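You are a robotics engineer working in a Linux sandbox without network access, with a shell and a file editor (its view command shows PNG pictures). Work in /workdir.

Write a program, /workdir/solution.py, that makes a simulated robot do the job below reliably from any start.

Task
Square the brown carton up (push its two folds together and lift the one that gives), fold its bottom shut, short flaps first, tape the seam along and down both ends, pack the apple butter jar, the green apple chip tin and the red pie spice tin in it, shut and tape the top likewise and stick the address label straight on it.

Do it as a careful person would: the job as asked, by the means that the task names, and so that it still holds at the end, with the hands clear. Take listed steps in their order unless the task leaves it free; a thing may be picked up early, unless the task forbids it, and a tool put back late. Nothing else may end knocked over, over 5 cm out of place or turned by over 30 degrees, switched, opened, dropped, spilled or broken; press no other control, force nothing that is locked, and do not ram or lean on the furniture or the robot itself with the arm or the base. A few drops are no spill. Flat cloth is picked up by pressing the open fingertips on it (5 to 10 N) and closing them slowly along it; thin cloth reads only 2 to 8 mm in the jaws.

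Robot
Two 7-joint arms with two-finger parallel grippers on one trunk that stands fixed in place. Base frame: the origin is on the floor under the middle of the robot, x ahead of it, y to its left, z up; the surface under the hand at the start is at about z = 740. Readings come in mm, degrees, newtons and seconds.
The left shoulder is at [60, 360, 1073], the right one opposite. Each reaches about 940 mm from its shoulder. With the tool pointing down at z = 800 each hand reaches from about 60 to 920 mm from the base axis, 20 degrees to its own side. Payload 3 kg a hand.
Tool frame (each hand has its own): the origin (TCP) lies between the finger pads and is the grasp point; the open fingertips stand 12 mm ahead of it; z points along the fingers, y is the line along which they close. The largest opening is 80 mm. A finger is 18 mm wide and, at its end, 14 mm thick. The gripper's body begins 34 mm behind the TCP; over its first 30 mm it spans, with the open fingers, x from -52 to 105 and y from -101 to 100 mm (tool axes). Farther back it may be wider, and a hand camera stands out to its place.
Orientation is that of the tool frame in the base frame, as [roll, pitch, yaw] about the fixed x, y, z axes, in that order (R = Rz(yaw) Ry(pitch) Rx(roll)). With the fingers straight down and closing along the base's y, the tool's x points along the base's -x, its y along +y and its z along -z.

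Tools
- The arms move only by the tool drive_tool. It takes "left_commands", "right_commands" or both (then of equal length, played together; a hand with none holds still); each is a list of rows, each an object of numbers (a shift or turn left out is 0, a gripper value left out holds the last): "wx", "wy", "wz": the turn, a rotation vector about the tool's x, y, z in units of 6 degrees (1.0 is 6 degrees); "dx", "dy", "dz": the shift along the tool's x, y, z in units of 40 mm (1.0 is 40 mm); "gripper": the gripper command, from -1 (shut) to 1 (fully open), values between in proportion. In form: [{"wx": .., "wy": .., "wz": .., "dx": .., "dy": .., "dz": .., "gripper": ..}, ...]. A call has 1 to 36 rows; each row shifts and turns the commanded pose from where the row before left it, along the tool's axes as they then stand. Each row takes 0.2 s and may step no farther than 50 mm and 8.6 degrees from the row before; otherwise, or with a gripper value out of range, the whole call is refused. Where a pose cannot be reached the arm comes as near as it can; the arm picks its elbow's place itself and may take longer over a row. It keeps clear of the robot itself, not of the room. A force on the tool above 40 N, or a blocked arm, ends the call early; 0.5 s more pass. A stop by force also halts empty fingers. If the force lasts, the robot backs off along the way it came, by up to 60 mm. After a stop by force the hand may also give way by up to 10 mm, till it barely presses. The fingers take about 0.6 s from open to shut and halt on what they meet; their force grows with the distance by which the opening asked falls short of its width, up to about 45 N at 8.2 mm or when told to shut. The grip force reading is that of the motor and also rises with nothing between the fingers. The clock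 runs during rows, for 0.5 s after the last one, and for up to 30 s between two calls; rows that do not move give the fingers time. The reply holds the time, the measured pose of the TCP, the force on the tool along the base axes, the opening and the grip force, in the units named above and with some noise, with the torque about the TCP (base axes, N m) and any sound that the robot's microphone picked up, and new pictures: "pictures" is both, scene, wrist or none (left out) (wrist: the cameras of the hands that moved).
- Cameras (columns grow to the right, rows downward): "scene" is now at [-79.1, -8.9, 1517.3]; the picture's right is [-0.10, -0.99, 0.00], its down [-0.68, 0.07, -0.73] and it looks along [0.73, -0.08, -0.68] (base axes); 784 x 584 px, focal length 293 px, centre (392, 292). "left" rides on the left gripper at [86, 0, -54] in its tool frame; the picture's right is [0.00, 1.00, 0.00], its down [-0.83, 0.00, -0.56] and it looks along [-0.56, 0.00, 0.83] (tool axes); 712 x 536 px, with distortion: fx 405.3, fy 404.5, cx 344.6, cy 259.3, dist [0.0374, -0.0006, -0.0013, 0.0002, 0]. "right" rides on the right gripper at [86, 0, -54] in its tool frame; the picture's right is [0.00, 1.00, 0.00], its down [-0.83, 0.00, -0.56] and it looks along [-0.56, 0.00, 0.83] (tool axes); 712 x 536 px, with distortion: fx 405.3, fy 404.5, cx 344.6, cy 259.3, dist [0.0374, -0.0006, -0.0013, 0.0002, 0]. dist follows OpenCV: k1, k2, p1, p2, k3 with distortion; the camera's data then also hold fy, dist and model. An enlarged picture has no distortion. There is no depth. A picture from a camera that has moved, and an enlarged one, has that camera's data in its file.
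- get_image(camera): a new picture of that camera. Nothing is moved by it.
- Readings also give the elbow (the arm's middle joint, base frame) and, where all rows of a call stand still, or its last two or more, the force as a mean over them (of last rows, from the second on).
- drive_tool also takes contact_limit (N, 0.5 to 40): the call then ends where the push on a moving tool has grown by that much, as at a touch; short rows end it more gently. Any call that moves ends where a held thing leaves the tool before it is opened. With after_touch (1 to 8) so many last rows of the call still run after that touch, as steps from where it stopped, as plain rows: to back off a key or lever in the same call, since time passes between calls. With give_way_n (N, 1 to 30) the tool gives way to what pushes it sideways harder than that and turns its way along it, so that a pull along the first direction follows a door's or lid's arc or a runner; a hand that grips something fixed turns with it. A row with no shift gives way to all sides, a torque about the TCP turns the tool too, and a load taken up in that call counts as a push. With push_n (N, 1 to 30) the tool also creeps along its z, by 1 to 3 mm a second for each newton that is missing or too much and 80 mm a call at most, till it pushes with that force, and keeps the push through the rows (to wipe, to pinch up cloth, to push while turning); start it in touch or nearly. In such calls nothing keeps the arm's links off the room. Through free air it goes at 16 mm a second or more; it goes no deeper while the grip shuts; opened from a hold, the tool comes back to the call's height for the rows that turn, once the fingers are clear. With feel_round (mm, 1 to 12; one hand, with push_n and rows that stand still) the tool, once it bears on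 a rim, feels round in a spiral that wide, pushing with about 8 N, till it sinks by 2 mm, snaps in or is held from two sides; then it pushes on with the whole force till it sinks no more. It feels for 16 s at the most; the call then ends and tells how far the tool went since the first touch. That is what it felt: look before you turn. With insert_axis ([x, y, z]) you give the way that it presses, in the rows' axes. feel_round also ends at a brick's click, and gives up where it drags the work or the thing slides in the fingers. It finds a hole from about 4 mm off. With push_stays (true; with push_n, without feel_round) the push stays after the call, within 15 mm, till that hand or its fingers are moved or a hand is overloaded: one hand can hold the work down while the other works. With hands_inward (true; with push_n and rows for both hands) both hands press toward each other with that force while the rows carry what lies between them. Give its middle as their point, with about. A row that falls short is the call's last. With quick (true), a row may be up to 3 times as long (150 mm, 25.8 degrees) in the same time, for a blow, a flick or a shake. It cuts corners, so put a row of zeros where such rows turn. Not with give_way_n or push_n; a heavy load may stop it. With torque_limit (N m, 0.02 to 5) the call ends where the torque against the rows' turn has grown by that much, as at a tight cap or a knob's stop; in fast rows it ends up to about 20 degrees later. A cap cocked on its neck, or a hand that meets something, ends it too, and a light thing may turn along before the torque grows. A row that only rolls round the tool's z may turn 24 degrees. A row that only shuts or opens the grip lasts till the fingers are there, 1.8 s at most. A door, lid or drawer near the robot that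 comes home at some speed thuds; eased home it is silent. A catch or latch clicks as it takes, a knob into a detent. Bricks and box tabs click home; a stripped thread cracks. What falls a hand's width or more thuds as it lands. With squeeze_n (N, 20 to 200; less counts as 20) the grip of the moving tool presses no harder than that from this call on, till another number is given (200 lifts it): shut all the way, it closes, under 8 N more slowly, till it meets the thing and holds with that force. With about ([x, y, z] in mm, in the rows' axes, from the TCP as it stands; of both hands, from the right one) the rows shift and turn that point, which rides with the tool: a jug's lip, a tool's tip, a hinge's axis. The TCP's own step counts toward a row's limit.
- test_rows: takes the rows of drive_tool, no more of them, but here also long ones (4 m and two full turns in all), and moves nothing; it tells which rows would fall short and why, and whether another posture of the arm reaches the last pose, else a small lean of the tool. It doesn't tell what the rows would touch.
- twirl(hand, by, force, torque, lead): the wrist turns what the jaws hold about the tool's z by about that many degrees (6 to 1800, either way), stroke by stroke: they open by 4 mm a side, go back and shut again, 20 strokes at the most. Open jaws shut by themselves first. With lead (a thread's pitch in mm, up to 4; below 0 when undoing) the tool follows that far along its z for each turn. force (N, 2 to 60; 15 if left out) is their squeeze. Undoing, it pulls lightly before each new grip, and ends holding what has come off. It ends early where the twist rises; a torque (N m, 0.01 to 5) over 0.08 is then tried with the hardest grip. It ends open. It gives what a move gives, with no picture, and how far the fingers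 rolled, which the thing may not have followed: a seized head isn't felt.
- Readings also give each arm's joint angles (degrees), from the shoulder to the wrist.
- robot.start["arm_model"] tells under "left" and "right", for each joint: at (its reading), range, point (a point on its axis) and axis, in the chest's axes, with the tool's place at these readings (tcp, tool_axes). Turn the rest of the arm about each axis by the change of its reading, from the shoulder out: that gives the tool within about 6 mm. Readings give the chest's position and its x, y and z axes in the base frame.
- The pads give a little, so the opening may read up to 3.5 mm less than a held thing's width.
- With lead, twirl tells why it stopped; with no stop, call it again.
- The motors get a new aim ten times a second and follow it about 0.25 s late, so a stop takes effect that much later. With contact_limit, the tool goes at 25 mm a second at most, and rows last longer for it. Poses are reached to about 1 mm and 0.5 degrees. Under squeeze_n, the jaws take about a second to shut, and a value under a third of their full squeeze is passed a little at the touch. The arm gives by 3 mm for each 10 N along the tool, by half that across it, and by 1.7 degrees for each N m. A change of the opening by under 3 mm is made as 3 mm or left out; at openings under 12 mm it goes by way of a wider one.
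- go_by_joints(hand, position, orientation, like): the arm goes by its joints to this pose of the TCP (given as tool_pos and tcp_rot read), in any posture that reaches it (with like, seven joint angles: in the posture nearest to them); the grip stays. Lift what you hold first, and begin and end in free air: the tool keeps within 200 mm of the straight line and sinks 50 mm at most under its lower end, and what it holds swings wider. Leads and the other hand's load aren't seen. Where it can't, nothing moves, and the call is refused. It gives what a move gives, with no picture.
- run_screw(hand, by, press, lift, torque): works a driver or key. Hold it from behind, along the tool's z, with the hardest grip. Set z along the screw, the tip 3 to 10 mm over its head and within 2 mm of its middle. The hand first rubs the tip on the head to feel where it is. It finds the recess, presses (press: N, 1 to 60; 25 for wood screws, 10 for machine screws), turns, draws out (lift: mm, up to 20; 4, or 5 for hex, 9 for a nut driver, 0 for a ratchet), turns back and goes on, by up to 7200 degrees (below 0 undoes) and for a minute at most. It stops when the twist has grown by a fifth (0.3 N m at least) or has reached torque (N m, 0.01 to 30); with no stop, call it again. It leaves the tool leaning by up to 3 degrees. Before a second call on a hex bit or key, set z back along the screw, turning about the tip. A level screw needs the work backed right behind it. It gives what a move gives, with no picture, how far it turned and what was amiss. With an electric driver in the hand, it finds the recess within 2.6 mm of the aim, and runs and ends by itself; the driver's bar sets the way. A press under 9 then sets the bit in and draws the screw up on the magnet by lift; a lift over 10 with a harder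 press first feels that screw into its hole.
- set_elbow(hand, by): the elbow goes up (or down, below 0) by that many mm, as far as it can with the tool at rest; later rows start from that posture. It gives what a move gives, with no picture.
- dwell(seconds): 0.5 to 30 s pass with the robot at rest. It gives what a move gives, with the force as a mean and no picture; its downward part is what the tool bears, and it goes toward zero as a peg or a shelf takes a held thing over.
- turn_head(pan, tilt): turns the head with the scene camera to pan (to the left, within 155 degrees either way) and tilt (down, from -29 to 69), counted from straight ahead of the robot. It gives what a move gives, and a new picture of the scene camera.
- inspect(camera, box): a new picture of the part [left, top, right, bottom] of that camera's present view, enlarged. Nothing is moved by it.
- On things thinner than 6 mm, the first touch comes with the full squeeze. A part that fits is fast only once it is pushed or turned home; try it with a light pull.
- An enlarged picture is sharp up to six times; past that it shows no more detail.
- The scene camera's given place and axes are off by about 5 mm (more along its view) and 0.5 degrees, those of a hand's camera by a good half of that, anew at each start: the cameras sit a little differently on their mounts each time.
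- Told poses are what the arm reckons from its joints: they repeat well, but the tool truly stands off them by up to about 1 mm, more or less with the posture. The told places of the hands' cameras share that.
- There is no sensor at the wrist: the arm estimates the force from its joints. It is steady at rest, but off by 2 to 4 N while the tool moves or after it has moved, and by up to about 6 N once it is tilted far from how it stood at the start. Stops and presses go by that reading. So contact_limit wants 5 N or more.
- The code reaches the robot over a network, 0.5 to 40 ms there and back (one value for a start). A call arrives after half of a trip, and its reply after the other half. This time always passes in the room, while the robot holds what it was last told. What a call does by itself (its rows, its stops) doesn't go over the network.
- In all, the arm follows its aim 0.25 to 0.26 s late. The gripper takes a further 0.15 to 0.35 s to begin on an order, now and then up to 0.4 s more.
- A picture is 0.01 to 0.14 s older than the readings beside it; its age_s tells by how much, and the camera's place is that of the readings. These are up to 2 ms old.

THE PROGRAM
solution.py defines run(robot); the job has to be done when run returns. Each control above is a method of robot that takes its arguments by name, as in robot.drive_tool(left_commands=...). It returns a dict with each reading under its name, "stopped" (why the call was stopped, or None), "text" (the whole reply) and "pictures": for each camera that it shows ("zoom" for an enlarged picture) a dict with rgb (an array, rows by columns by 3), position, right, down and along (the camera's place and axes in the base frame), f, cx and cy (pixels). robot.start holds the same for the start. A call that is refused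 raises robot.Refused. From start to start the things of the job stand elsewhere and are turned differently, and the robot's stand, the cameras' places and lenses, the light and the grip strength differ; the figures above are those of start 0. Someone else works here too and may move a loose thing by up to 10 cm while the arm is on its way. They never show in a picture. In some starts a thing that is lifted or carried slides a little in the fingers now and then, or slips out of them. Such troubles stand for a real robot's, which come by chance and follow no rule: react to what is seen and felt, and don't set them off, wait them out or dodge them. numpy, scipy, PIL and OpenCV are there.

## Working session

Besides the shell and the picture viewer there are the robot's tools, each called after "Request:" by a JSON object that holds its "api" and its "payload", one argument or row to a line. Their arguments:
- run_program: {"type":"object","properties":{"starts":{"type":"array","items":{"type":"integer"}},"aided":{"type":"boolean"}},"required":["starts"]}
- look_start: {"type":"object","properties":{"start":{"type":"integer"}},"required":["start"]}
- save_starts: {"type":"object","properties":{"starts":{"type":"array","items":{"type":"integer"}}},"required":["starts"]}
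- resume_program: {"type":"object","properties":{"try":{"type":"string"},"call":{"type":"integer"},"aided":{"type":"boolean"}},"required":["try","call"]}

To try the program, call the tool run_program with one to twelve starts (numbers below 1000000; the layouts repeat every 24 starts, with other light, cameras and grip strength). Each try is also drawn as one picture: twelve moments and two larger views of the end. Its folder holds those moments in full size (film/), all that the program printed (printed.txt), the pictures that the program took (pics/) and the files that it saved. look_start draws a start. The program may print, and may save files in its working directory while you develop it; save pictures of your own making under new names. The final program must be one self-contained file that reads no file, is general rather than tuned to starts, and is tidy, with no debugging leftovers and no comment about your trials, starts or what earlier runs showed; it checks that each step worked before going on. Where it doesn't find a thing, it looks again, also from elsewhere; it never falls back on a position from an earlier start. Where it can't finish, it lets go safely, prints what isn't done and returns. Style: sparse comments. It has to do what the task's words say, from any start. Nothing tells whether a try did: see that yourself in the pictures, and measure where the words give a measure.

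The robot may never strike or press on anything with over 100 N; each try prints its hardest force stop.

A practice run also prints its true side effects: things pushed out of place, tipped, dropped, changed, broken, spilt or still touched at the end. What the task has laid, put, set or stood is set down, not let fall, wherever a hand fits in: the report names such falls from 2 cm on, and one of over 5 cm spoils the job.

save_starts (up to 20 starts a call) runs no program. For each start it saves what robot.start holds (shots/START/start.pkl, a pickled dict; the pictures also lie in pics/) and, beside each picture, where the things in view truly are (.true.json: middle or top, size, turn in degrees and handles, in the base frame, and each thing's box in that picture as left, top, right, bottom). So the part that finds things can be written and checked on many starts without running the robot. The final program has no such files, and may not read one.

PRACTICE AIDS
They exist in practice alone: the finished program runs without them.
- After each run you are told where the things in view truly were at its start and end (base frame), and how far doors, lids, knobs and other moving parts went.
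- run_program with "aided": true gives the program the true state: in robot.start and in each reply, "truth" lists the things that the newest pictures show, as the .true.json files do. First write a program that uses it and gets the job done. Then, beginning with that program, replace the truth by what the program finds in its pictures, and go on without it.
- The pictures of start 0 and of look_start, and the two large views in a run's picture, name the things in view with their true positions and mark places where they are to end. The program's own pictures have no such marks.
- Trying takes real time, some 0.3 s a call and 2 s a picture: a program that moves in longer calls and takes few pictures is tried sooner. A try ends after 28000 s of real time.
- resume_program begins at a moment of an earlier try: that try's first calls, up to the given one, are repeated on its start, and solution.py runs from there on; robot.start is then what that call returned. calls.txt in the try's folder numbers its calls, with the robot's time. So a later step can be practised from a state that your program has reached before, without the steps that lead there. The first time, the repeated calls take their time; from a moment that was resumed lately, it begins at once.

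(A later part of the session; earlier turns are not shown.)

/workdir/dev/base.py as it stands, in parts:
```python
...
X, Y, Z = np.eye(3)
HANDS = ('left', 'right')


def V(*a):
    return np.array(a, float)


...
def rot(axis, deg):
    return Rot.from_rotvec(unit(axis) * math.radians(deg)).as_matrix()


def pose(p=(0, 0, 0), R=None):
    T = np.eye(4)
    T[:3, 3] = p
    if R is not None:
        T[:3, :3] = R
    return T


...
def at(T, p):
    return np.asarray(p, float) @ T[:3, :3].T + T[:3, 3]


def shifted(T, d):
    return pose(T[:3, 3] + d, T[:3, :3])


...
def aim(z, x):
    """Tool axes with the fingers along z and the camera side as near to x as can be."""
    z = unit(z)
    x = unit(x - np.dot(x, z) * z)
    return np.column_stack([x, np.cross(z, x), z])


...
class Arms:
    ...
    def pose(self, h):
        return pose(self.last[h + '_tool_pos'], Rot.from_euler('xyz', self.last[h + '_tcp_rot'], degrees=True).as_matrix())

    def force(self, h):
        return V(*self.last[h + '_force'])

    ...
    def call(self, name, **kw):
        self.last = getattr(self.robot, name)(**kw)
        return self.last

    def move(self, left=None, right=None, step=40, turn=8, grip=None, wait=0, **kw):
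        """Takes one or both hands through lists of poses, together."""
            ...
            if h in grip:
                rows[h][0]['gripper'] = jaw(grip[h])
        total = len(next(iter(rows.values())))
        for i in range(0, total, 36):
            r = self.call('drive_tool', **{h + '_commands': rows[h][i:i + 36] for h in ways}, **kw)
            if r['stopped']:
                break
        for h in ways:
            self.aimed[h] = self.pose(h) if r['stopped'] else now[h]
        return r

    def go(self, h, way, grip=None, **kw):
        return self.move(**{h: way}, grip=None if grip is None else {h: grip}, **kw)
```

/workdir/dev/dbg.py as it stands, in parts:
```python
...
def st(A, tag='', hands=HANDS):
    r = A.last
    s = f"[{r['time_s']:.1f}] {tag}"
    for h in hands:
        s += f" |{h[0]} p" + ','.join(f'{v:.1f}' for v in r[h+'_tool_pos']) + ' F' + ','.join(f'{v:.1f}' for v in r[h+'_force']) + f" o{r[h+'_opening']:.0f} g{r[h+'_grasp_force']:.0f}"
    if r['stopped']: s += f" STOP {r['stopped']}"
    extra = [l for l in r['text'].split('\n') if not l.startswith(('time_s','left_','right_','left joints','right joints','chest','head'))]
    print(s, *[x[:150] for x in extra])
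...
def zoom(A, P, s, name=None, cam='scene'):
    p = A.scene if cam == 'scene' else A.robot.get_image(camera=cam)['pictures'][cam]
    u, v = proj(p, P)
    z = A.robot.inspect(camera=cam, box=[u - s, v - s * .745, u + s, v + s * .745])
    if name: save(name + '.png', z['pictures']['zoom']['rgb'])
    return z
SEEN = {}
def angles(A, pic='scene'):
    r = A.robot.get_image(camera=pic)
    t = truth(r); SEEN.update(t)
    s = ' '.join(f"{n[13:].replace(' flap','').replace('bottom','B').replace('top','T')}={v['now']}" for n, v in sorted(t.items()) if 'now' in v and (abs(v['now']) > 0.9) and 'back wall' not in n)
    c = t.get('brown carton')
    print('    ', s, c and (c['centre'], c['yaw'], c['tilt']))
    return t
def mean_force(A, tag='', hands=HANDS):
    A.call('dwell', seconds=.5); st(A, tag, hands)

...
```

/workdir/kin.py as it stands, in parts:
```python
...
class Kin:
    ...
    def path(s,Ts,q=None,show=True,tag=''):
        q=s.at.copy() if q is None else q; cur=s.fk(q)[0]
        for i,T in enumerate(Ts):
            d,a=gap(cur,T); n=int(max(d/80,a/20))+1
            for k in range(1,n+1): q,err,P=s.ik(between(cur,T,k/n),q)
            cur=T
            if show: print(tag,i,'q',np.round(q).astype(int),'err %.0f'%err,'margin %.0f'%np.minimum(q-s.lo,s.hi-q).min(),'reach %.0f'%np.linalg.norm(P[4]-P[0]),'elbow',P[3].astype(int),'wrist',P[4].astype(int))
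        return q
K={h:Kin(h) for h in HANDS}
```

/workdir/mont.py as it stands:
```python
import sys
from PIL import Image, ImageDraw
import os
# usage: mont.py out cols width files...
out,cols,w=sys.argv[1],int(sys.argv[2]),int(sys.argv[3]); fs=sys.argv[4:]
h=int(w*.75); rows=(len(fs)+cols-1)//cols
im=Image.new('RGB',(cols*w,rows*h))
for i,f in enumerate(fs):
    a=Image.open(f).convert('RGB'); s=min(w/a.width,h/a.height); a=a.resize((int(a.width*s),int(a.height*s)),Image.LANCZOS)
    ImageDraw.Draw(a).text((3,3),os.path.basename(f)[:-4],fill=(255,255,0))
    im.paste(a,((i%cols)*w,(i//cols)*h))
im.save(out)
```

```bash
cd /workdir; cat > t1.py <<'E'
from kin import *
def sin(d): return math.sin(math.radians(d))
def cos(d): return math.cos(math.radians(d))
def head(az): return V(cos(az), sin(az), 0)
for xc,yc in((600,100),(480,100),(660,50)):
  for h in HANDS:
    for cam in (Y,-Y):
        T0=pose(V(xc-100,yc,881),aim(X,cam))
        T1=pose(V(xc-60,yc,1000),aim(X-Z,cam))
        T2=pose(V(xc+50,yc,1010),aim(-Z,cam))
        T3=pose(V(xc+24,yc+66,960),rot(Z,70)@aim(-Z,cam))
        K[h].path([shifted(T0,V(-60,0,0)),T0,T2,T3],tag=f'{xc} {h} {cam[1]:+.0f}')
E
python t1.py | cut -c1-130
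```

```text
600 left +1 0 q [  24   23   29  155 -130   95   80] err 0 margin 19 reach 317 elbow [ 216  247 1337] wrist [233 115 967]
600 left +1 1 q [  28   23   17  149 -136   88   79] err 0 margin 25 reach 353 elbow [ 222  244 1331] wrist [293 116 967]
600 left +1 2 q [  4  21  23 101  -9  60 -60] err 0 margin 73 reach 576 elbow [ 243  316 1339] wrist [ 573  143 1216]
600 left +1 3 q [  7  16  13 115  -5  49   2] err 0 margin 59 reach 517 elbow [ 220  322 1355] wrist [ 542  199 1166]
600 left -1 0 q [-33 -95 130 138 127  -9  95] err 135 margin 4 reach 410 elbow [-167  139  992] wrist [171  67 808]
600 left -1 1 q [-42 -95 118 128 160  -4  55] err 183 margin 4 reach 461 elbow [-121   96 1007] wrist [224 -12 856]
600 left -1 2 q [-97 -54 100  97  54  78  83] err 0 margin 36 reach 589 elbow [ 171  108 1249] wrist [ 562   89 1216]
600 left -1 3 q [-96 -95  76 109  90 105 115] err 104 margin 4 reach 543 elbow [ 171   53 1067] wrist [ 543  131 1166]
600 right +1 0 q [122  95 -64  93 147 -29  49] err 63 margin 4 reach 603 elbow [ -43  -57 1008] wrist [225 167 831]
600 right +1 1 q [113  95 -63  88 138 -29  55] err 50 margin 4 reach 619 elbow [   5  -44 1008] wrist [287 160 827]
600 right +1 2 q [ 17  62  54  41 125 -29 -31] err 424 margin 4 reach 714 elbow [ 329 -210 1180] wrist [ 626   39 1243]
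600 right +1 3 q [ 23  65  69  44 109 -29 -90] err 497 margin 4 reach 711 elbow [ 304 -173 1182] wrist [ 534  135 1258]
600 right -1 0 q [  41   37   28  126 -120   95   65] err 0 margin 44 reach 470 elbow [ 223 -166 1279] wrist [233  62 960]
600 right -1 1 q [  42   38   20  120 -124   88   64] err 0 margin 40 reach 495 elbow [ 230 -166 1273] wrist [293  61 960]
600 right -1 2 q [ 13  48  41  66 -30  76 -39] err 0 margin 51 reach 678 elbow [ 317 -245 1238] wrist [ 594   31 1216]
600 right -1 3 q [  18   59   47   58  -40   77 -102] err 0 margin 40 reach 693 elbow [ 324 -208 1189] wrist [ 576   91 1166]
480 left +1 0 q [  23   27   50  163 -112  109   84] err 0 margin 11 reach 276 elbow [ 212  227 1329] wrist [113 109 968]
480 left +1 1 q [  21   24   41  160 -122  103   81] err 0 margin 14 reach 291 elbow [ 214  243 1336] wrist [173 113 967]
480 left +1 2 q [ 11   2  18 125  -1  52 -60] err 0 margin 49 reach 472 elbow [ 144  317 1385] wrist [ 453  143 1216]
480 left +1 3 q [  9  -2  15 138   1  43   3] err 0 margin 36 reach 407 elbow [ 126  328 1391] wrist [ 423  200 1166]
480 left -1 0 q [153  88 -42 142 131 -29  89] err 0 margin 4 reach 387 elbow [-197  164 1024] wrist [113  98 792]
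480 left -1 1 q [148  95 -44 144 115 -22 107] err 2 margin 4 reach 380 elbow [-171  146  985] wrist [172 125 796]
480 left -1 2 q [110  49 -94 121  53  73  83] err 0 margin 36 reach 490 elbow [  55  109 1282] wrist [ 442   89 1216]
480 left -1 3 q [ 104   95 -105  131   85  105  115] err 93 margin 4 reach 443 elbow [  59   33 1066] wrist [ 425  129 1170]
480 right +1 0 q [138  95 -64  98 160 -29  38] err 125 margin 4 reach 585 elbow [-122  -97 1008] wrist [102 171 833]
480 right +1 1 q [131  95 -64  96 156 -29  42] err 89 margin 4 reach 592 elbow [ -87  -75 1009] wrist [162 173 837]
480 right +1 2 q [ 33  50  33  40 155 -29 -37] err 558 margin 4 reach 715 elbow [ 276 -168 1224] wrist [ 530  110 1333]
480 right +1 3 q [ 36  59  47  37 140 -29 -98] err 533 margin 4 reach 717 elbow [ 268 -135 1186] wrist [ 493  174 1274]
480 right -1 0 q [  43   40   40  131 -111  109   67] err 0 margin 43 reach 443 elbow [ 206 -150 1276] wrist [113  65 962]
480 right -1 1 q [  41   38   35  129 -116  102   66] err 0 margin 45 reach 453 elbow [ 216 -161 1279] wrist [173  63 961]
480 right -1 2 q [ -1  34  55  96 -30  66 -27] err 0 margin 65 reach 592 elbow [ 277 -296 1307] wrist [ 489   21 1216]
480 right -1 3 q [  5  49  60  89 -44  69 -86] err 0 margin 50 reach 616 elbow [ 316 -265 1251] wrist [ 479   81 1166]
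660 left +1 0 q [  32   27   19  143 -132   88   76] err 0 margin 31 reach 386 elbow [ 225  226 1320] wrist [293  71 966]
660 left +1 1 q [  37   29    8  135 -136   81   76] err 0 margin 28 reach 425 elbow [ 232  216 1310] wrist [353  71 966]
660 left +1 2 q [  7  37  25  78 -16  69 -56] err 0 margin 62 reach 649 elbow [ 302  293 1282] wrist [ 636   98 1216]
660 left +1 3 q [10 28 14 97 -8 56  6] err 0 margin 71 reach 590 elbow [ 272  304 1314] wrist [ 604  154 1166]
660 left -1 0 q [133  95 -61 123 132 -10  83] err 144 margin 4 reach 482 elbow [-100   83 1005] wrist [239 -19 838]
660 left -1 1 q [122  95 -71 113 160  -6  50] err 173 margin 4 reach 528 elbow [ -41   54 1019] wrist [311 -72 902]
660 left -1 2 q [ 70  62 -76  75  59  86  90] err 0 margin 29 reach 658 elbow [ 235  117 1203] wrist [ 621   49 1216]
660 left -1 3 q [  76   90 -102   92   90  102  115] err 149 margin 4 reach 607 elbow [ 213   72 1088] wrist [ 597   94 1166]
660 right +1 0 q [117  95 -58 104 120 -29  76] err 8 margin 4 reach 563 elbow [ -19  -51 1002] wrist [291  73 798]
660 right +1 1 q [107  95 -59  99 110 -29  83] err 10 margin 4 reach 584 elbow [  34  -42 1002] wrist [351  64 798]
660 right +1 2 q [ 10  66  62  41 116 -29 -34] err 407 margin 4 reach 714 elbow [ 346 -234 1166] wrist [ 661   -7 1226]
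660 right +1 3 q [ 17  66  75  44 102 -29 -93] err 534 margin 4 reach 711 elbow [ 320 -197 1183] wrist [ 573   89 1272]
660 right -1 0 q [  37   34   22  129 -127   89   68] err 0 margin 37 reach 456 elbow [ 234 -190 1291] wrist [293  16 962]
660 right -1 1 q [  40   36   12  121 -129   81   68] err 0 margin 35 reach 490 elbow [ 239 -183 1280] wrist [353  16 962]
660 right -1 2 q [ 14  52  34  55 -27  79 -48] err 0 margin 47 reach 697 elbow [ 330 -244 1215] wrist [ 644   -9 1216]
660 right -1 3 q [  19   61   40   50  -35   79 -111] err 0 margin 38 reach 705 elbow [ 333 -211 1173] wrist [ 625   49 1166]
```

```bash
cd /workdir
cat > dev/s1.py <<'E'

TABLE = 740
def sin(d): return math.sin(math.radians(d))
def cos(d): return math.cos(math.radians(d))
def head(az): return V(cos(az), sin(az), 0)
def flat(p, z=TABLE): return V(p[0], p[1], z)
def down(az): return aim(-Z, head(az))
HOME = {'left': pose(V(450, 450, 1050), down(180)), 'right': pose(V(450, -450, 1050), down(180))}

def park(A, p, height, q):
    z = TABLE + height - 18
    T, U = pose(flat(p, z), down(180)), pose(flat(q, z + 1), down(180))
    A.go('left', [shifted(T, 120 * Z), shifted(T, 40 * Z)], grip=80)
    A.go('left', T, step=15)
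    A.move(grip={'left': 0}, wait=2)
    A.go('left', [shifted(T, 100 * Z), shifted(U, 100 * Z), shifted(U, 15 * Z)], step=30)
    A.go('left', U, step=5)
    A.move(grip={'left': 80}, wait=1)
    A.go('left', shifted(U, 120 * Z))

def drag(A, m, yaw, m2, yaw2):
    T = pose(flat(m, 751 + 12), down(yaw - 90))
    A.go('left', [shifted(T, 120 * Z), shifted(T, 10 * Z)], grip=80)
    A.go('left', shifted(T, -6 * Z), step=4)
    A.move(left=[], wait=4, push_n=12); st(A, 'pressed', ['left'])
    A.aimed['left'] = A.pose('left'); z = A.aimed['left'][2, 3]
    A.go('left', [A.aimed['left']] * 3 + [pose(flat(m2, z), down(yaw2 - 90))], step=12, turn=4, push_n=12); st(A, 'dragged', ['left'])
    mean_force(A, 'after', ['left'])
    A.aimed['left'] = A.pose('left')
    A.go('left', shifted(A.aimed['left'], 120 * Z))

def square(A, c, e, most=140):
    f = np.cross(Z, e)
    def tip(u, z, tilt, side):
        R = aim(rot(f, side * tilt) @ -Z, side * e)
        return pose(c + u * e + z * Z - R @ V(-9, 0, 12), R)
    def u_of(h): return (at(A.pose(h), V(-9, 0, 12)) - c) @ e
    A.move(tip(-114, 130, 0, -1), tip(254, 130, 0, 1), grip={'left': 45, 'right': 45})
    A.move(tip(-114, 15, 0, -1), tip(254, 15, 0, 1), step=30)
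    A.move(tip(-114, 1, 0, -1), tip(254, 1, 0, 1), step=6); mean_force(A, 'low')
    f0 = (A.force('left') - A.force('right')) @ -e / 2
    s = 12
    for _ in range(8):
        A.move(tip(-114 + s, 1, 0, -1), tip(254 - s, 1, 0, 1), step=3, wait=2)
        F = (A.force('left') - A.force('right')) @ -e / 2 - f0
        if F > 30: break
        s += min(8, (33 - F) * .42)
    ul, ur = u_of('left'), u_of('right'); print(ul, ur, F)
    give = ((-114 + s) - ul + ur - (254 - s)) / 2
    def pair(w, pre, tau=0, tl=0, tr=0):
        L = tip(ul + 140 * (1 - cos(w)) - 4 * sin(w) + 200 * (1 - cos(tau)) + pre, 1 + 200 * sin(tau), tl, -1)
        R = tip(ur - pre, max(1, 140 * sin(w) - 4), tr, 1)
        return L, R
    def follow(legs, **kw):
        P = [pair(*l) for l in legs]
        A.move([p[0] for p in P], [p[1] for p in P], **kw); mean_force(A, str(legs[-1][::2])); angles(A)
    follow([(6, give), (10, give), (14, give * .8), (20, give * .45)], step=5)
    up = [(30, 4), (40, 3), (48, 3), (54, 3, 2, 14), (62, 3, 4, 27), (72, 2, 7, 38), (80, 2, 8, 40, 3), (88, 2, 12, 42, 6)]
    follow(up, step=7, turn=4)
    arc = [(88, 2, t, 42, 6 + t / 5) for t in np.linspace(20, most - 88, 5)]
    follow(arc[:3], step=8)
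    follow(arc[3:], step=8)
    zoom(A, c + 150 * e + 100 * Z, 100, 'q0')
    follow(arc[-2::-1] + up[:-4:-1], step=12)
    A.move(shifted(A.aimed['left'], -25 * e + 30 * Z), shifted(A.aimed['right'], 25 * e + 30 * Z), step=15)
    A.move([shifted(A.aimed['left'], -50 * e + 130 * Z), HOME['left']], [shifted(A.aimed['right'], 20 * e + 80 * Z), HOME['right']])

def run(robot):
    A = Arms(robot)
    A.move(HOME['left'], HOME['right'])
    A.scene = robot.get_image(camera='scene')['pictures']['scene']
    t = angles(A)
    park(A, t['red pie spice tin']['centre'], 55, V(800, 510, 0))
    park(A, t['apple butter jar']['centre'], 66, V(700, 560, 0))
    c = V(*t['brown carton']['centre']); yaw = t['brown carton']['yaw']
    drag(A, c + 70 * head(yaw), yaw, V(610, -180 + 135 + 170, 0), -90)
    A.move(HOME['left'])
    t = angles(A)['brown carton']
    square(A, flat(t['centre']), head(t['yaw']))
    angles(A)
    zoom(A, V(610, 50, 800), 90, 'q2')
E
cat dev/mk.sh; dev/mk.sh base.py dbg.py s1.py 2>&1 || (cd dev; ./mk.sh base.py dbg.py s1.py); tail -3 solution.py
```

```text
#!/bin/bash
cd /workdir/dev; cat "$@" > ../solution.py; python3 -m py_compile ../solution.py
    square(A, flat(t['centre']), head(t['yaw']))
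    angles(A)
    zoom(A, V(610, 50, 800), 90, 'q2')
```

Request:
{"api": "run_program", "payload": {
  "starts": [3],
  "aided": true
}}

```text
start 3: the program ran to its end; ended at 84 s after 53 calls; force stops 1, the hardest at 40 N; side effects: none; picture: runs/014_start3/film.png
truly, at the start (base frame, mm): brown carton middle [680.0, 110.0, 742.0], turned -90.0 degrees; apple butter jar middle [656.0, 328.0, 773.0], turned -22.0 degrees; brown carton inside top [635.0, 110.0, 813.0], turned -90.0 degrees; green apple chip tin middle [789.0, 412.0, 775.0], turned -95.0 degrees; red pie spice tin middle [800.0, 318.0, 767.0], turned -48.0 degrees; address label middle [600.0, -240.0, 815.0], turned -90.0 degrees; label feeder middle [626.0, -240.0, 777.0], turned -90.0 degrees; brown carton right bottom flap middle [598.0, -60.0, 744.0], turned to -0.0 degrees (shut 90.0, open 0.0); brown carton back bottom flap middle [594.0, -30.0, 751.0], turned to 0.0 degrees (shut 90.0, open 0.0); brown carton right wall middle [680.0, -60.0, 744.0], turned to 2.0 degrees (shut 90.0, open 0.0); brown carton back wall middle [680.0, -30.0, 751.0], turned to 178.0 degrees (shut 90.0, open 0.0); brown carton right top flap middle [762.0, -60.0, 744.0], turned to -0.0 degrees (shut 90.0, open 0.0); brown carton back top flap middle [766.0, -30.0, 751.0], turned to 0.0 degrees (shut 90.0, open 0.0); red tape gun middle [729.0, -376.0, 769.0], turned 10.0 degrees; brown carton front bottom flap middle [594.0, 110.0, 742.0], turned to 0.0 degrees (shut 90.0, open 0.0); brown carton left bottom flap middle [598.0, 140.0, 748.0], turned to 0.0 degrees (shut 90.0, open 0.0)
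truly, at the end (base frame, mm): brown carton middle [617.0, 98.0, 742.0], turned -91.0 degrees; apple butter jar middle [700.0, 559.0, 773.0], turned -22.0 degrees; brown carton inside top [573.0, 99.0, 814.0], turned -91.0 degrees; green apple chip tin middle [789.0, 412.0, 775.0], turned -95.0 degrees; red pie spice tin middle [800.0, 509.0, 767.0], turned -49.0 degrees; address label middle [600.0, -240.0, 815.0], turned -90.0 degrees; brown carton left bottom flap middle [536.0, 173.0, 808.0], turned to 0.0 degrees (shut 90.0, open 0.0); label feeder middle [626.0, -240.0, 777.0], turned -90.0 degrees; brown carton left wall middle [618.0, 172.0, 808.0], turned to 66.0 degrees (shut 90.0, open 0.0); red tape gun middle [729.0, -376.0, 769.0], turned 10.0 degrees; brown carton left top flap middle [701.0, 171.0, 808.0], turned to 0.0 degrees (shut 90.0, open 0.0); brown carton back bottom flap middle [530.0, 43.0, 873.0], turned to 0.0 degrees (shut 90.0, open 0.0)
truly, parts that move: brown carton right bottom flap turns from 90 (shut) to 0 (open) degrees: -0 at the start, -0 to -0 on the way, -0 at the end; brown carton back bottom flap turns from 90 (shut) to 0 (open) degrees: 0 at the start, 0 to 0 on the way, 0 at the end; brown carton right wall turns from 90 (shut) to 0 (open) degrees: 2 at the start, 2 to 132.8 on the way, 66 at the end; brown carton back wall turns from 90 (shut) to 0 (open) degrees: 178 at the start, 47.2 to 178 on the way, 114 at the end; brown carton right top flap turns from 90 (shut) to 0 (open) degrees: -0 at the start, -0 to 0.9 on the way, 0.9 at the end; brown carton back top flap turns from 90 (shut) to 0 (open) degrees: 0 at the start, 0 to 0 on the way, 0 at the end; brown carton front bottom flap turns from 90 (shut) to 0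 (open) degrees: 0 at the start, 0 to 0 on the way, -0 at the end; brown carton left bottom flap turns from 90 (shut) to 0 (open) degrees: 0 at the start, 0 to 0 on the way, 0 at the end
      ([680.0, 110.0, 742.0], -90.0, 0)
[34.1] pressed |l p681.9,39.8,764.1 F-2.5,1.3,11.8 o80 g0
[37.2] dragged |l p611.4,122.6,764.2 F2.7,-4.9,12.1 o80 g0
[38.2] after |l p611.4,122.7,764.2 F2.2,-4.5,12.6 o80 g0
     left wall=2.0 ([616.0, 185.0, 742.0], -91.0, 0)
[49.3] low |l p615.0,310.6,752.3 F-5.1,2.1,12.2 o44 g0 |r p611.2,-77.7,754.2 F1.4,-1.9,5.2 o45 g0
-101.97536941192669 238.35501566594255 30.93169080743922
[59.6] (20,) |l p616.6,292.3,752.6 F-2.1,20.2,13.2 o45 g0 |r p613.0,-58.9,795.0 F0.0,-12.6,2.1 o45 g0
     left wall=20.3 right wall=20.3 ([616.0, 182.0, 742.0], -91.0, 0)
   !! stopped: stopped in row 11 (left hand): the force on the tool passed its limit at 40 N (the readings are from after the stop); the commanded pose is now the measured one
[63.3] (88, 12, 6) |l p615.8,264.7,752.5 F-1.6,2.5,1.4 o45 g0 |r p612.8,-61.3,848.6 F0.9,-5.9,2.7 o45 g0 stops so far: 1, the hardest at 40 N
     left wall=40.4 right wall=40.4 ([615.0, 154.0, 746.0], -91.0, 2)
[69.6] (88, np.float64(36.0), np.float64(13.2)) |l p616.5,129.6,861.4 F0.5,1.6,0.0 o45 g0 |r p611.5,-62.4,884.3 F-0.3,-3.5,2.1 o45 g0 stops so far: 1, the hardest at 40 N
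     left wall=126.5 right wall=126.5 ([616.0, 35.0, 801.0], -91.0, 37)
[72.8] (88, np.float64(52.0), np.float64(16.4)) |l p615.7,91.1,901.3 F-0.3,1.4,-0.7 o45 g0 |r p610.9,-62.9,884.0 F1.7,-3.7,-0.1 o45 g0 stops so far: 1, the hardest at 40 N
     left wall=132.8 right wall=132.8 ([616.0, 51.0, 841.0], -92.0, 68)
[78.4] (72, 7) |l p617.4,204.1,769.4 F-0.1,-0.6,0.4 o45 g0 |r p610.9,-59.8,880.4 F-0.2,-3.0,1.8 o45 g0 stops so far: 1, the hardest at 40 N
     left wall=63.8 right wall=63.8 ([618.0, 95.0, 758.0], -91.0, 10)
     left wall=66.0 ([617.0, 98.0, 742.0], -91.0, 0)
```

```bash
cd /workdir; python mont.py v/a.png 2 640 runs/014_start3/q0.png runs/014_start3/q2.png
```

```text
(no output)
```

View /workdir/v/a.png

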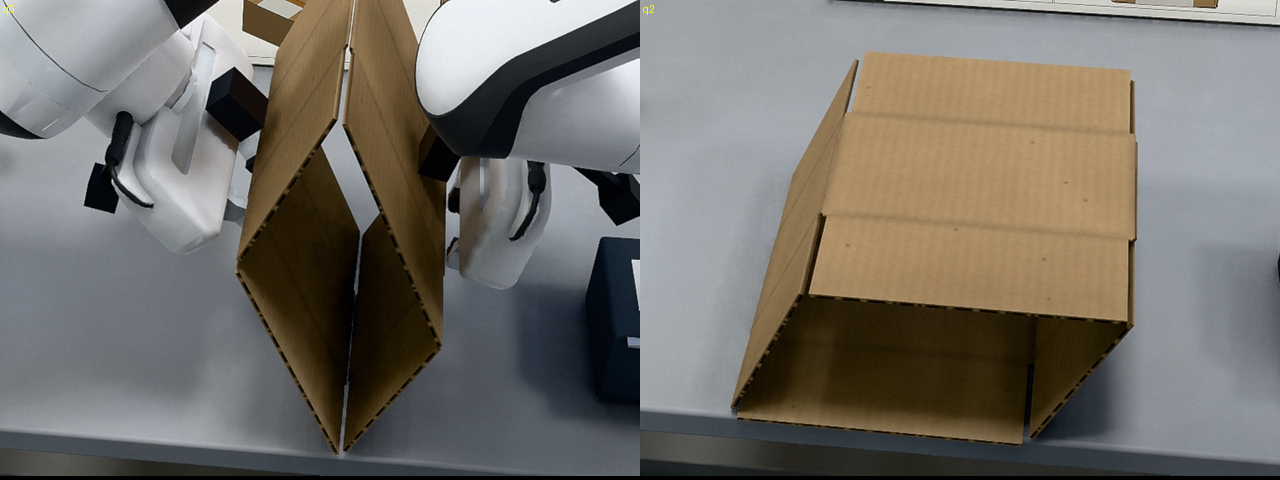

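```bash
cd /workdir
python - <<'E'
s=open('dev/base.py').read()
s=s.replace('''    def go(self, h,''','''    def sync(self, *hands):
        for h in hands or HANDS:
            self.aimed[h] = self.pose(h)

    def go(self, h,''')
open('dev/base.py','w').write(s)
s=open('dev/s1.py').read()
s=s.replace("""    A.go('left', shifted(A.aimed['left'], 120 * Z))

def square""","""    A.go('left', shifted(A.aimed['left'], 120 * Z), wait=2); A.sync('left')

def square""")
i=s.index('def square'); j=s.index('def run')
s=s[:i]+'''def square(A, c, e, most=130):
    f = np.cross(Z, e)
    G = 36
    def ltip(u, z, tilt=0):
        R = aim(rot(f, -tilt) @ -Z, -e)
        return pose(c + u * e + z * Z - R @ V(-9, 0, 12), R)
    def rtip(u, z, tilt=20, side=-1):
        R = aim(rot(f, tilt) @ -Z, -f)
        return pose(c + u * e + z * Z - R @ V(0, side * G / 2, 12), R)
    def uz(h):
        p = at(A.pose(h), V(-9, 0, 12) if h == 'left' else V(0, -G / 2, 12)) - c
        return p @ e, p[2]
    A.move(ltip(-114, 130), rtip(254, 130), grip={'left': 45, 'right': G})
    A.move(ltip(-114, 15), rtip(254, 20), step=30)
    A.move(ltip(-114, 1), rtip(254, 6), step=6); mean_force(A, 'low')
    f0 = (A.force('left') - A.force('right')) @ -e / 2
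    s = 12
    for _ in range(8):
        A.move(ltip(-114 + s, 1), rtip(254 - s, 6), step=3, wait=2)
        F = (A.force('left') - A.force('right')) @ -e / 2 - f0
        if F > 30: break
        s += min(8, (33 - F) * .42)
    ul, ur = uz('left')[0], uz('right')[0]; print(ul, ur, F); st(A)
    give = ((-114 + s) - ul + ur - (254 - s)) / 2
    def pair(w, pre, tau=0, tl=0):
        L = ltip(ul + 140 * (1 - cos(w)) - 4 * sin(w) + 200 * (1 - cos(tau)) + pre, 1 + 200 * sin(tau), tl)
        R = rtip(ur - pre, max(6, 140 * sin(w) - 2))
        return L, R
    def follow(legs, **kw):
        P = [pair(*l) for l in legs]
        A.move([p[0] for p in P], [p[1] for p in P], **kw); mean_force(A, str(legs[-1][::2])); angles(A)
    follow([(6, give), (10, give), (14, give * .8), (20, give * .45)], step=5)
    follow([(30, 4), (40, 3), (48, 3)], step=7)
    follow([(54, 3, 2, 14), (62, 3, 4, 27), (72, 2, 7, 38), (80, 2, 7, 40), (88, 2, 7, 40)], step=7, turn=4)
    zoom(A, c + 150 * e + 100 * Z, 100, 'q0')
    u0 = ur - 2 - G * cos(20) - 140 * cos(90)
    def top(p, dz, tilt): return rtip(u0 + 140 * cos(p), 140 * sin(p) + 3.5 + dz, tilt, 1)
    A.move(right=top(90, -10, 20), step=4); mean_force(A, 'press'); angles(A)
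    L = A.aimed['left']
    A.move([shifted(L, -12 * e), shifted(L, -45 * e + 20 * Z)], [top(94, -10, 18), top(100, -9, 14)], step=5); mean_force(A, 'left off'); angles(A)
    A.move(left=[shifted(L, -110 * e + 130 * Z), HOME['left']])
    def tl(p): return np.interp(p, [100, 115], [14, 4])
    def dz(p): return np.interp(p, [100, 115, 130], [-9, -5, -2])
    A.move(right=[top(p, dz(p), tl(p)) for p in np.linspace(105, most, 5)], step=7); mean_force(A, 'most', ['right']); angles(A)
    def back(p0):
        A.move(right=[top(p, np.interp(p, [90, 105], [3, -1]), 4) for p in np.linspace(p0, 85, 8)] + [top(85, 25, 4)], step=7); angles(A)
    back(most)
    for most, hold in ((most, 25), (145, 0)):
        t = angles(A)
        p0 = SEEN['brown carton left wall']['now'] if 'brown carton left wall' in t else SEEN['brown carton right wall']['now']
        u0 = (V(*t['brown carton']['centre']) - c) @ e + 100 - 30
        A.move(right=[top(p0, 15, 4), top(p0, -2, 4)], step=7)
        A.move(right=[top(p, np.interp(p, [p0, 90, 100, 115, 130], [-3, -8, -8, -5, -2]), 4) for p in np.linspace(p0, most, 9)], step=7); mean_force(A, 'most', ['right']); angles(A)
        if hold:
            A.call('dwell', seconds=hold); st(A, 'held', ['right'])
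        back(most)
    A.move(right=[shifted(A.aimed['right'], 80 * Z), HOME['right']])

'''+s[j:]
open('dev/s1.py','w').write(s)
E
dev/mk.sh base.py dbg.py s1.py; grep -n . runs/014_start3/calls.txt | sed -n 18,30p
```

```text
18:18 31.4 s drive_tool
19:19 32.8 s drive_tool
20:20 34.1 s drive_tool
21:21 37.2 s drive_tool
22:22 38.2 s dwell
23:23 39.3 s drive_tool
24:24 42.0 s drive_tool
25:25 42.0 s get_image
26:26 45.7 s drive_tool
27:27 47.2 s drive_tool
28:28 48.3 s drive_tool
29:29 49.3 s dwell
30:30 51.8 s drive_tool
```

```bash
cd /workdir; python - <<'E'
s=open('dev/s1.py').read()
j=s.index('def run')
open('dev/s1.py','w').write(s[:j]); open('dev/r_full.py','w').write(s[j:])
E
cat > dev/r.py <<'E'
def run(robot):
    A = Arms(robot)
    A.scene = robot.get_image(camera='scene')['pictures']['scene']
    t = angles(A)['brown carton']
    square(A, flat(t['centre']), head(t['yaw']))
    angles(A)
E
dev/mk.sh base.py dbg.py s1.py r.py
```

```text
(no output)
```

Request:
{"api": "resume_program", "payload": {
  "try": "014_start3",
  "call": 25,
  "aided": true
}}

```text
start 3: the program ran to its end; ended at 157 s after 50 calls; force stops 2, the hardest at 42 N; side effects: none; picture: runs/015_start3/film.png
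truly, at the start (base frame, mm): brown carton middle [680.0, 110.0, 742.0], turned -90.0 degrees; apple butter jar middle [656.0, 328.0, 773.0], turned -22.0 degrees; brown carton inside top [635.0, 110.0, 813.0], turned -90.0 degrees; green apple chip tin middle [789.0, 412.0, 775.0], turned -95.0 degrees; red pie spice tin middle [800.0, 318.0, 767.0], turned -48.0 degrees; address label middle [600.0, -240.0, 815.0], turned -90.0 degrees; label feeder middle [626.0, -240.0, 777.0], turned -90.0 degrees; brown carton right bottom flap middle [598.0, -60.0, 744.0], turned to -0.0 degrees (shut 90.0, open 0.0); brown carton back bottom flap middle [594.0, -30.0, 751.0], turned to 0.0 degrees (shut 90.0, open 0.0); brown carton right wall middle [680.0, -60.0, 744.0], turned to 2.0 degrees (shut 90.0, open 0.0); brown carton back wall middle [680.0, -30.0, 751.0], turned to 178.0 degrees (shut 90.0, open 0.0); brown carton right top flap middle [762.0, -60.0, 744.0], turned to -0.0 degrees (shut 90.0, open 0.0); brown carton back top flap middle [766.0, -30.0, 751.0], turned to 0.0 degrees (shut 90.0, open 0.0); red tape gun middle [729.0, -376.0, 769.0], turned 10.0 degrees; brown carton front bottom flap middle [594.0, 110.0, 742.0], turned to 0.0 degrees (shut 90.0, open 0.0); brown carton left bottom flap middle [598.0, 140.0, 748.0], turned to 0.0 degrees (shut 90.0, open 0.0)
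truly, at the end (base frame, mm): brown carton middle [616.0, 146.0, 742.0], turned -91.0 degrees; apple butter jar middle [700.0, 559.0, 773.0], turned -22.0 degrees; brown carton inside top [571.0, 147.0, 813.0], turned -91.0 degrees; green apple chip tin middle [789.0, 412.0, 775.0], turned -95.0 degrees; red pie spice tin middle [800.0, 509.0, 767.0], turned -49.0 degrees; address label middle [600.0, -240.0, 815.0], turned -90.0 degrees; brown carton left bottom flap middle [534.0, 188.0, 780.0], turned to 0.0 degrees (shut 90.0, open 0.0); label feeder middle [626.0, -240.0, 777.0], turned -90.0 degrees; brown carton left wall middle [616.0, 187.0, 780.0], turned to 30.1 degrees (shut 90.0, open 0.0); red tape gun middle [729.0, -376.0, 769.0], turned 10.0 degrees; brown carton front bottom flap middle [529.0, 148.0, 742.0], turned to 0.0 degrees (shut 90.0, open 0.0)
truly, parts that move: brown carton right bottom flap turns from 90 (shut) to 0 (open) degrees: -0 at the start, -0 to -0 on the way, 0 at the end; brown carton back bottom flap turns from 90 (shut) to 0 (open) degrees: 0 at the start, 0 to 0 on the way, 0 at the end; brown carton right wall turns from 90 (shut) to 0 (open) degrees: 2 at the start, 2 to 93.9 on the way, 30.1 at the end; brown carton back wall turns from 90 (shut) to 0 (open) degrees: 178 at the start, 86.1 to 178 on the way, 149.9 at the end; brown carton right top flap turns from 90 (shut) to 0 (open) degrees: -0 at the start, -0 to -0 on the way, 0 at the end; brown carton back top flap turns from 90 (shut) to 0 (open) degrees: 0 at the start, 0 to 0 on the way, 0 at the end; brown carton front bottom flap turns from 90 (shut) to 0 (open) degrees: 0 at the start, 0 to 0 on the way, 0 at the end; brown carton left bottom flap turns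 from 90 (shut) to 0 (open) degrees: 0 at the start, 0 to 0 on the way, 0 at the end
17.7,307.7,752.7 F-0.2,0.2,0.2 o45 g0 |r p611.4,-55.4,764.1 F-0.6,-2.6,1.3 o36 g0
-98.45397970045978 238.97991777642977 32.43196840299693
[56.6]  |l p618.2,292.2,752.8 F-1.1,33.4,1.5 o45 g0 |r p615.3,-40.8,764.5 F0.0,-34.3,4.2 o41 g14
[60.3] (20,) |l p618.3,286.1,753.0 F-1.4,18.7,2.0 o45 g0 |r p614.0,-42.2,805.6 F0.6,-18.4,3.8 o39 g7
     left wall=19.2 right wall=19.2 ([616.0, 176.0, 742.0], -91.0, 0)
[63.9] (48,) |l p617.0,251.6,752.6 F-2.1,12.1,1.0 o45 g0 |r p613.1,-41.0,863.7 F-0.4,-10.3,7.0 o37 g3
     left wall=47.2 right wall=47.2 ([615.0, 140.0, 742.0], -91.0, 0)
[69.0] (88, 7) |l p615.9,167.9,767.8 F1.1,9.3,2.0 o45 g0 |r p612.7,-41.1,899.8 F-1.1,-9.1,8.8 o37 g2
     left wall=92.4 right wall=92.4 ([614.0, 65.0, 761.0], -91.0, 11)
   !! stopped: stopped in row 5 (right hand): the force on the tool passed its limit at 40 N (the readings are from after the stop); the commanded pose is now the measured one
[71.8] press |l p616.7,168.5,767.2 F1.2,2.4,0.3 o45 g0 |r p613.6,-42.9,899.2 F-0.5,-5.2,5.6 o37 g0 stops so far: 1, the hardest at 40 N
     left wall=91.1 right wall=91.0 ([615.0, 66.0, 761.0], -91.0, 11)
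   !! stopped: stopped in row 6 (right hand): the force on the tool passed its limit at 42 N (the readings are from after the stop); the commanded pose is now the measured one
[74.5] left off |l p616.7,178.1,767.6 F0.0,0.7,-0.9 o45 g0 |r p614.9,-29.6,901.2 F2.7,-4.5,5.3 o36 g0 stops so far: 2, the hardest at 42 N
     left wall=93.9 right wall=93.9 ([616.0, 66.0, 755.0], -90.0, 8)
[83.8] most |r p612.9,53.1,858.0 F1.3,-3.2,1.4 o36 g0 stops so far: 2, the hardest at 42 N
     left wall=42.5 right wall=42.5 ([616.0, 113.0, 742.0], -91.0, 0)
     left wall=42.5 right wall=42.5 ([616.0, 113.0, 742.0], -91.0, 0)
     left wall=42.5 right wall=42.5 ([616.0, 113.0, 742.0], -91.0, 0)
[100.6] most |r p613.9,114.6,858.8 F0.8,-1.8,2.7 o36 g0 stops so far: 2, the hardest at 42 N
     left wall=38.3 right wall=38.3 ([616.0, 119.0, 742.0], -91.0, 0)
[126.1] held |r p613.9,114.6,858.8 F0.9,-1.9,2.7 o36 g0 stops so far: 2, the hardest at 42 N
     left wall=38.3 right wall=38.3 ([616.0, 119.0, 742.0], -91.0, 0)
     left wall=38.3 right wall=38.3 ([616.0, 119.0, 742.0], -91.0, 0)
[146.4] most |r p614.6,145.5,832.5 F-0.6,-3.6,0.6 o36 g0 stops so far: 2, the hardest at 42 N
     left wall=30.1 right wall=30.1 ([616.0, 146.0, 742.0], -91.0, 0)
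     left wall=30.1 right wall=30.1 ([616.0, 146.0, 742.0], -91.0, 0)
     left wall=30.1 ([616.0, 146.0, 742.0], -91.0, 0)
```

```bash
cd /workdir; python - <<'E'
s=open('dev/base.py').read()
s=s.replace('''            self.aimed[h] = self.pose(h) if r['stopped'] else now[h]
''','''            self.aimed[h] = self.pose(h) if r['stopped'] else now[h]
            if 'push_n' in kw and not r['stopped']:
                along = now[h][:3, 2]
                depth = (self.pose(h)[:3, 3] - now[h][:3, 3]) @ along + GIVE * kw['push_n']
                self.aimed[h] = shifted(now[h], depth * along)
''').replace("HANDS = ('left', 'right')\n","HANDS = ('left', 'right')\nGIVE = 0.45\n")
open('dev/base.py','w').write(s)
s=open('dev/s1.py').read()
i=s.index("    zoom(A, c + 150"); j=s.index("    def back(p0)")
s=s[:i]+'''    A.move(right=[], wait=4, push_n=18); st(A, 'pushed')
    A.move(right=shifted(A.aimed['right'], -15 * e), step=4, push_n=18, push_stays=True); st(A, 'pushed2'); angles(A)
    L = A.aimed['left']
    A.move(left=[shifted(L, -15 * e), shifted(L, -45 * e + 20 * Z)], step=8); st(A, 'left off'); angles(A)
    A.move(left=[shifted(L, -110 * e + 130 * Z), HOME['left']]); st(A, 'left away')
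    A.move(right=shifted(A.aimed['right'], -25 * e), step=5, push_n=15); mean_force(A, 'pushed3', ['right']); angles(A)
    p = at(A.pose('right'), V(0, G / 2, 12)) - c
    print('inner tip', p @ e, p[2], (at(A.aimed['right'], V(0, G / 2, 12)) - c)[2])
    u0 = p @ e - 140 * cos(100)
    def top(p, dz, tilt): return rtip(u0 + 140 * cos(p), 140 * sin(p) + 6 + dz, tilt, 1)
    def tl(p): return np.interp(p, [100, 120], [20, 4])
    def dz(p): return np.interp(p, [100, 115, 130], [-7, -4, -2])
    A.move(right=[top(p, dz(p), tl(p)) for p in np.linspace(105, 117, 3)], step=7); mean_force(A, '117', ['right']); angles(A)
    A.move(right=[top(p, dz(p), tl(p)) for p in np.linspace(122, most, 3)], step=7); mean_force(A, 'most', ['right']); angles(A)
    print('cmd error', A.pose('right')[:3, 3] - A.aimed['right'][:3, 3])
'''+s[j:]
s=s.replace("""+ [top(85, 25, 4)], step=7); angles(A)""","""+ [top(85, 25, 4)], step=7, wait=2); A.sync('right'); angles(A)""")
s=s.replace("        A.move(right=[top(p0, 15, 4)","        if p0 < 65: break\n        A.move(right=[top(p0, 15, 4)")
open('dev/s1.py','w').write(s)
E
dev/mk.sh base.py dbg.py s1.py r.py
```

```text
(no output)
```

Request:
{"api": "resume_program", "payload": {
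  "try": "014_start3",
  "call": 25,
  "aided": true
}}

```text
start 3: the program ran to its end; ended at 151 s after 53 calls; force stops 1, the hardest at 40 N; side effects: none; picture: runs/016_start3/film.png
truly, at the start (base frame, mm): brown carton middle [680.0, 110.0, 742.0], turned -90.0 degrees; apple butter jar middle [656.0, 328.0, 773.0], turned -22.0 degrees; brown carton inside top [635.0, 110.0, 813.0], turned -90.0 degrees; green apple chip tin middle [789.0, 412.0, 775.0], turned -95.0 degrees; red pie spice tin middle [800.0, 318.0, 767.0], turned -48.0 degrees; address label middle [600.0, -240.0, 815.0], turned -90.0 degrees; label feeder middle [626.0, -240.0, 777.0], turned -90.0 degrees; brown carton right bottom flap middle [598.0, -60.0, 744.0], turned to -0.0 degrees (shut 90.0, open 0.0); brown carton back bottom flap middle [594.0, -30.0, 751.0], turned to 0.0 degrees (shut 90.0, open 0.0); brown carton right wall middle [680.0, -60.0, 744.0], turned to 2.0 degrees (shut 90.0, open 0.0); brown carton back wall middle [680.0, -30.0, 751.0], turned to 178.0 degrees (shut 90.0, open 0.0); brown carton right top flap middle [762.0, -60.0, 744.0], turned to -0.0 degrees (shut 90.0, open 0.0); brown carton back top flap middle [766.0, -30.0, 751.0], turned to 0.0 degrees (shut 90.0, open 0.0); red tape gun middle [729.0, -376.0, 769.0], turned 10.0 degrees; brown carton front bottom flap middle [594.0, 110.0, 742.0], turned to 0.0 degrees (shut 90.0, open 0.0); brown carton left bottom flap middle [598.0, 140.0, 748.0], turned to 0.0 degrees (shut 90.0, open 0.0)
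truly, at the end (base frame, mm): brown carton middle [614.0, 53.0, 742.0], turned -91.0 degrees; apple butter jar middle [700.0, 559.0, 773.0], turned -22.0 degrees; green apple chip tin middle [789.0, 412.0, 775.0], turned -95.0 degrees; red pie spice tin middle [800.0, 509.0, 767.0], turned -49.0 degrees; address label middle [600.0, -240.0, 815.0], turned -90.0 degrees; label feeder middle [626.0, -240.0, 777.0], turned -90.0 degrees; brown carton left bottom flap middle [534.0, 154.0, 814.0], turned to -0.0 degrees (shut 90.0, open 0.0); brown carton left wall middle [616.0, 153.0, 814.0], turned to 88.2 degrees (shut 90.0, open 0.0); red tape gun middle [729.0, -376.0, 769.0], turned 10.0 degrees; brown carton back bottom flap middle [528.0, 50.0, 885.0], turned to 0.0 degrees (shut 90.0, open 0.0)
truly, parts that move: brown carton right bottom flap turns from 90 (shut) to 0 (open) degrees: -0 at the start, -0 to -0 on the way, 0 at the end; brown carton back bottom flap turns from 90 (shut) to 0 (open) degrees: 0 at the start, 0 to 0 on the way, 0 at the end; brown carton right wall turns from 90 (shut) to 0 (open) degrees: 2 at the start, 2 to 135 on the way, 88.2 at the end; brown carton back wall turns from 90 (shut) to 0 (open) degrees: 178 at the start, 45 to 178 on the way, 91.8 at the end; brown carton right top flap turns from 90 (shut) to 0 (open) degrees: -0 at the start, -0 to -0 on the way, 0 at the end; brown carton back top flap turns from 90 (shut) to 0 (open) degrees: 0 at the start, 0 to 0 on the way, 0 at the end; brown carton front bottom flap turns from 90 (shut) to 0 (open) degrees: 0 at the start, 0 to 0 on the way, 0 at the end; brown carton left bottom flap turns from 90 (shut) to 0 (open) degrees: 0 at the start, 0 to 0 on the way, -0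 at the end
|r p615.6,-41.2,764.3 F-0.8,-32.5,2.8 o41 g14
[59.3] (20,) |l p617.6,285.8,753.1 F-0.5,19.4,1.5 o45 g0 |r p613.6,-42.6,804.5 F1.0,-19.0,2.7 o39 g7
     left wall=18.8 right wall=18.8 ([616.0, 176.0, 742.0], -91.0, 0)
[62.9] (48,) |l p616.8,251.1,752.7 F-0.4,12.8,1.5 o45 g0 |r p613.3,-41.9,863.0 F0.0,-10.7,6.0 o38 g3
     left wall=46.8 right wall=46.8 ([615.0, 140.0, 742.0], -91.0, 0)
[68.0] (88, 7) |l p616.2,167.3,768.2 F0.9,8.8,0.9 o45 g1 |r p613.2,-39.3,901.6 F-1.1,-6.4,11.1 o36 g0
     left wall=94.8 right wall=94.8 ([614.0, 53.0, 754.0], -91.0, 7)
[69.3] pushed |l p616.1,167.1,768.3 F1.0,8.3,1.0 o45 g0 |r p613.1,-37.9,901.4 F-3.2,-4.8,16.9 o36 g0
[70.7] pushed2 |l p615.6,168.3,769.1 F1.5,10.0,0.6 o45 g0 |r p613.4,-26.3,901.9 F-1.5,-8.5,15.5 o37 g1
     left wall=100.5 right wall=100.5 ([614.0, 52.0, 754.0], -91.0, 7)
[72.6] left off |l p615.4,207.6,788.1 F0.4,0.2,1.4 o45 g0 |r p613.3,-22.5,901.2 F0.5,-3.0,16.6 o36 g0
     left wall=94.8 right wall=94.8 ([614.0, 53.0, 742.0], -91.0, 0)
[76.7] left away |l p450.6,449.8,1050.2 F-0.9,-1.1,-0.6 o45 g0 |r p613.4,-22.0,901.1 F-0.6,-1.5,18.9 o35 g0
[79.2] pushed3 |r p613.6,1.7,898.1 F1.7,-2.4,8.0 o36 g0
     left wall=104.9 right wall=104.9 ([614.0, 53.0, 742.0], -91.0, 0)
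inner tip 162.30419657715169 152.94350004303885 145.92618163577902
[82.5] 117 |r p613.0,41.8,880.3 F0.2,-2.2,2.4 o36 g0
     left wall=118.6 right wall=118.6 ([614.0, 63.0, 742.0], -91.0, 0)
[85.2] most |r p613.5,68.5,865.5 F0.8,-1.4,2.7 o36 g0
     left wall=129.8 right wall=129.8 ([615.0, 66.0, 742.0], -91.0, 0)
cmd error [-0.5 -1.1  3.5]
     left wall=78.7 right wall=78.7 ([614.0, 68.0, 742.0], -91.0, 0)
     left wall=78.7 right wall=78.7 ([614.0, 68.0, 742.0], -91.0, 0)
[99.9] most |r p613.9,68.9,861.5 F0.4,-0.8,1.9 o36 g0
     left wall=132.3 right wall=132.3 ([615.0, 61.0, 742.0], -91.0, 0)
[125.4] held |r p613.9,68.9,861.5 F0.6,-0.5,1.9 o36 g0
     left wall=89.0 right wall=89.0 ([615.0, 60.0, 742.0], -91.0, 0)
     left wall=89.0 right wall=89.0 ([615.0, 60.0, 742.0], -91.0, 0)
   !! stopped: stopped in row 25 (right hand): the force on the tool passed its limit at 40 N (the readings are from after the stop); the commanded pose is now the measured on
[140.1] most |r p620.3,83.9,856.8 F1.0,-3.1,5.5 o36 g0 stops so far: 1, the hardest at 40 N
     left wall=135.0 right wall=135.0 ([621.0, 73.0, 742.0], -91.0, 0)
     left wall=88.2 right wall=88.2 ([614.0, 53.0, 742.0], -91.0, 0)
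     left wall=88.2 ([614.0, 53.0, 742.0], -91.0, 0)
```

```bash
cd /workdir; cat runs/016_start3/calls.txt | tail -12; ls runs/016_start3/film runs/016_start3/pics | tr '\n' ' '
```

```text
67 125.4 s dwell
68 131.5 s drive_tool
69 131.5 s get_image
70 131.5 s get_image
71 133.3 s drive_tool
72 139.1 s drive_tool
73 140.1 s dwell
74 140.1 s get_image
75 147.2 s drive_tool
76 147.2 s get_image
77 151.3 s drive_tool
78 151.3 s get_image
runs/016_start3/film: 00_42s.png 01_42s.png 02_53s.png 03_63s.png 04_71s.png 05_78s.png 06_85s.png 07_91s.png 08_100s.png 09_132s.png 10_140s.png 11_151s.png  runs/016_start3/pics: 033_scene.json 033_scene.png 034_scene.json 034_scene.png 035_scene.json 035_scene.png 049_scene.json 049_scene.png 052_scene.json 052_scene.png 056_scene.json 056_scene.png 059_scene.json 059_scene.png 061_scene.json 061_scene.png 066_scene.json 066_scene.png 069_scene.json 069_scene.png 072_scene.json 072_scene.png 075_scene.json 075_scene.png 076_scene.json 076_scene.png 081_scene.json 081_scene.png 085_scene.json 085_scene.png 086_scene.json 086_scene.png 091_scene.json 091_scene.png 093_scene.json 093_scene.png 095_scene.json 095_scene.png 
```

```bash
cd /workdir; python mont.py v/a.png 2 640 runs/016_start3/film/04_71s.png runs/016_start3/film/06_85s.png runs/016_start3/film/10_140s.png runs/016_start3/pics/091_scene.png
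```

```text
(no output)
```

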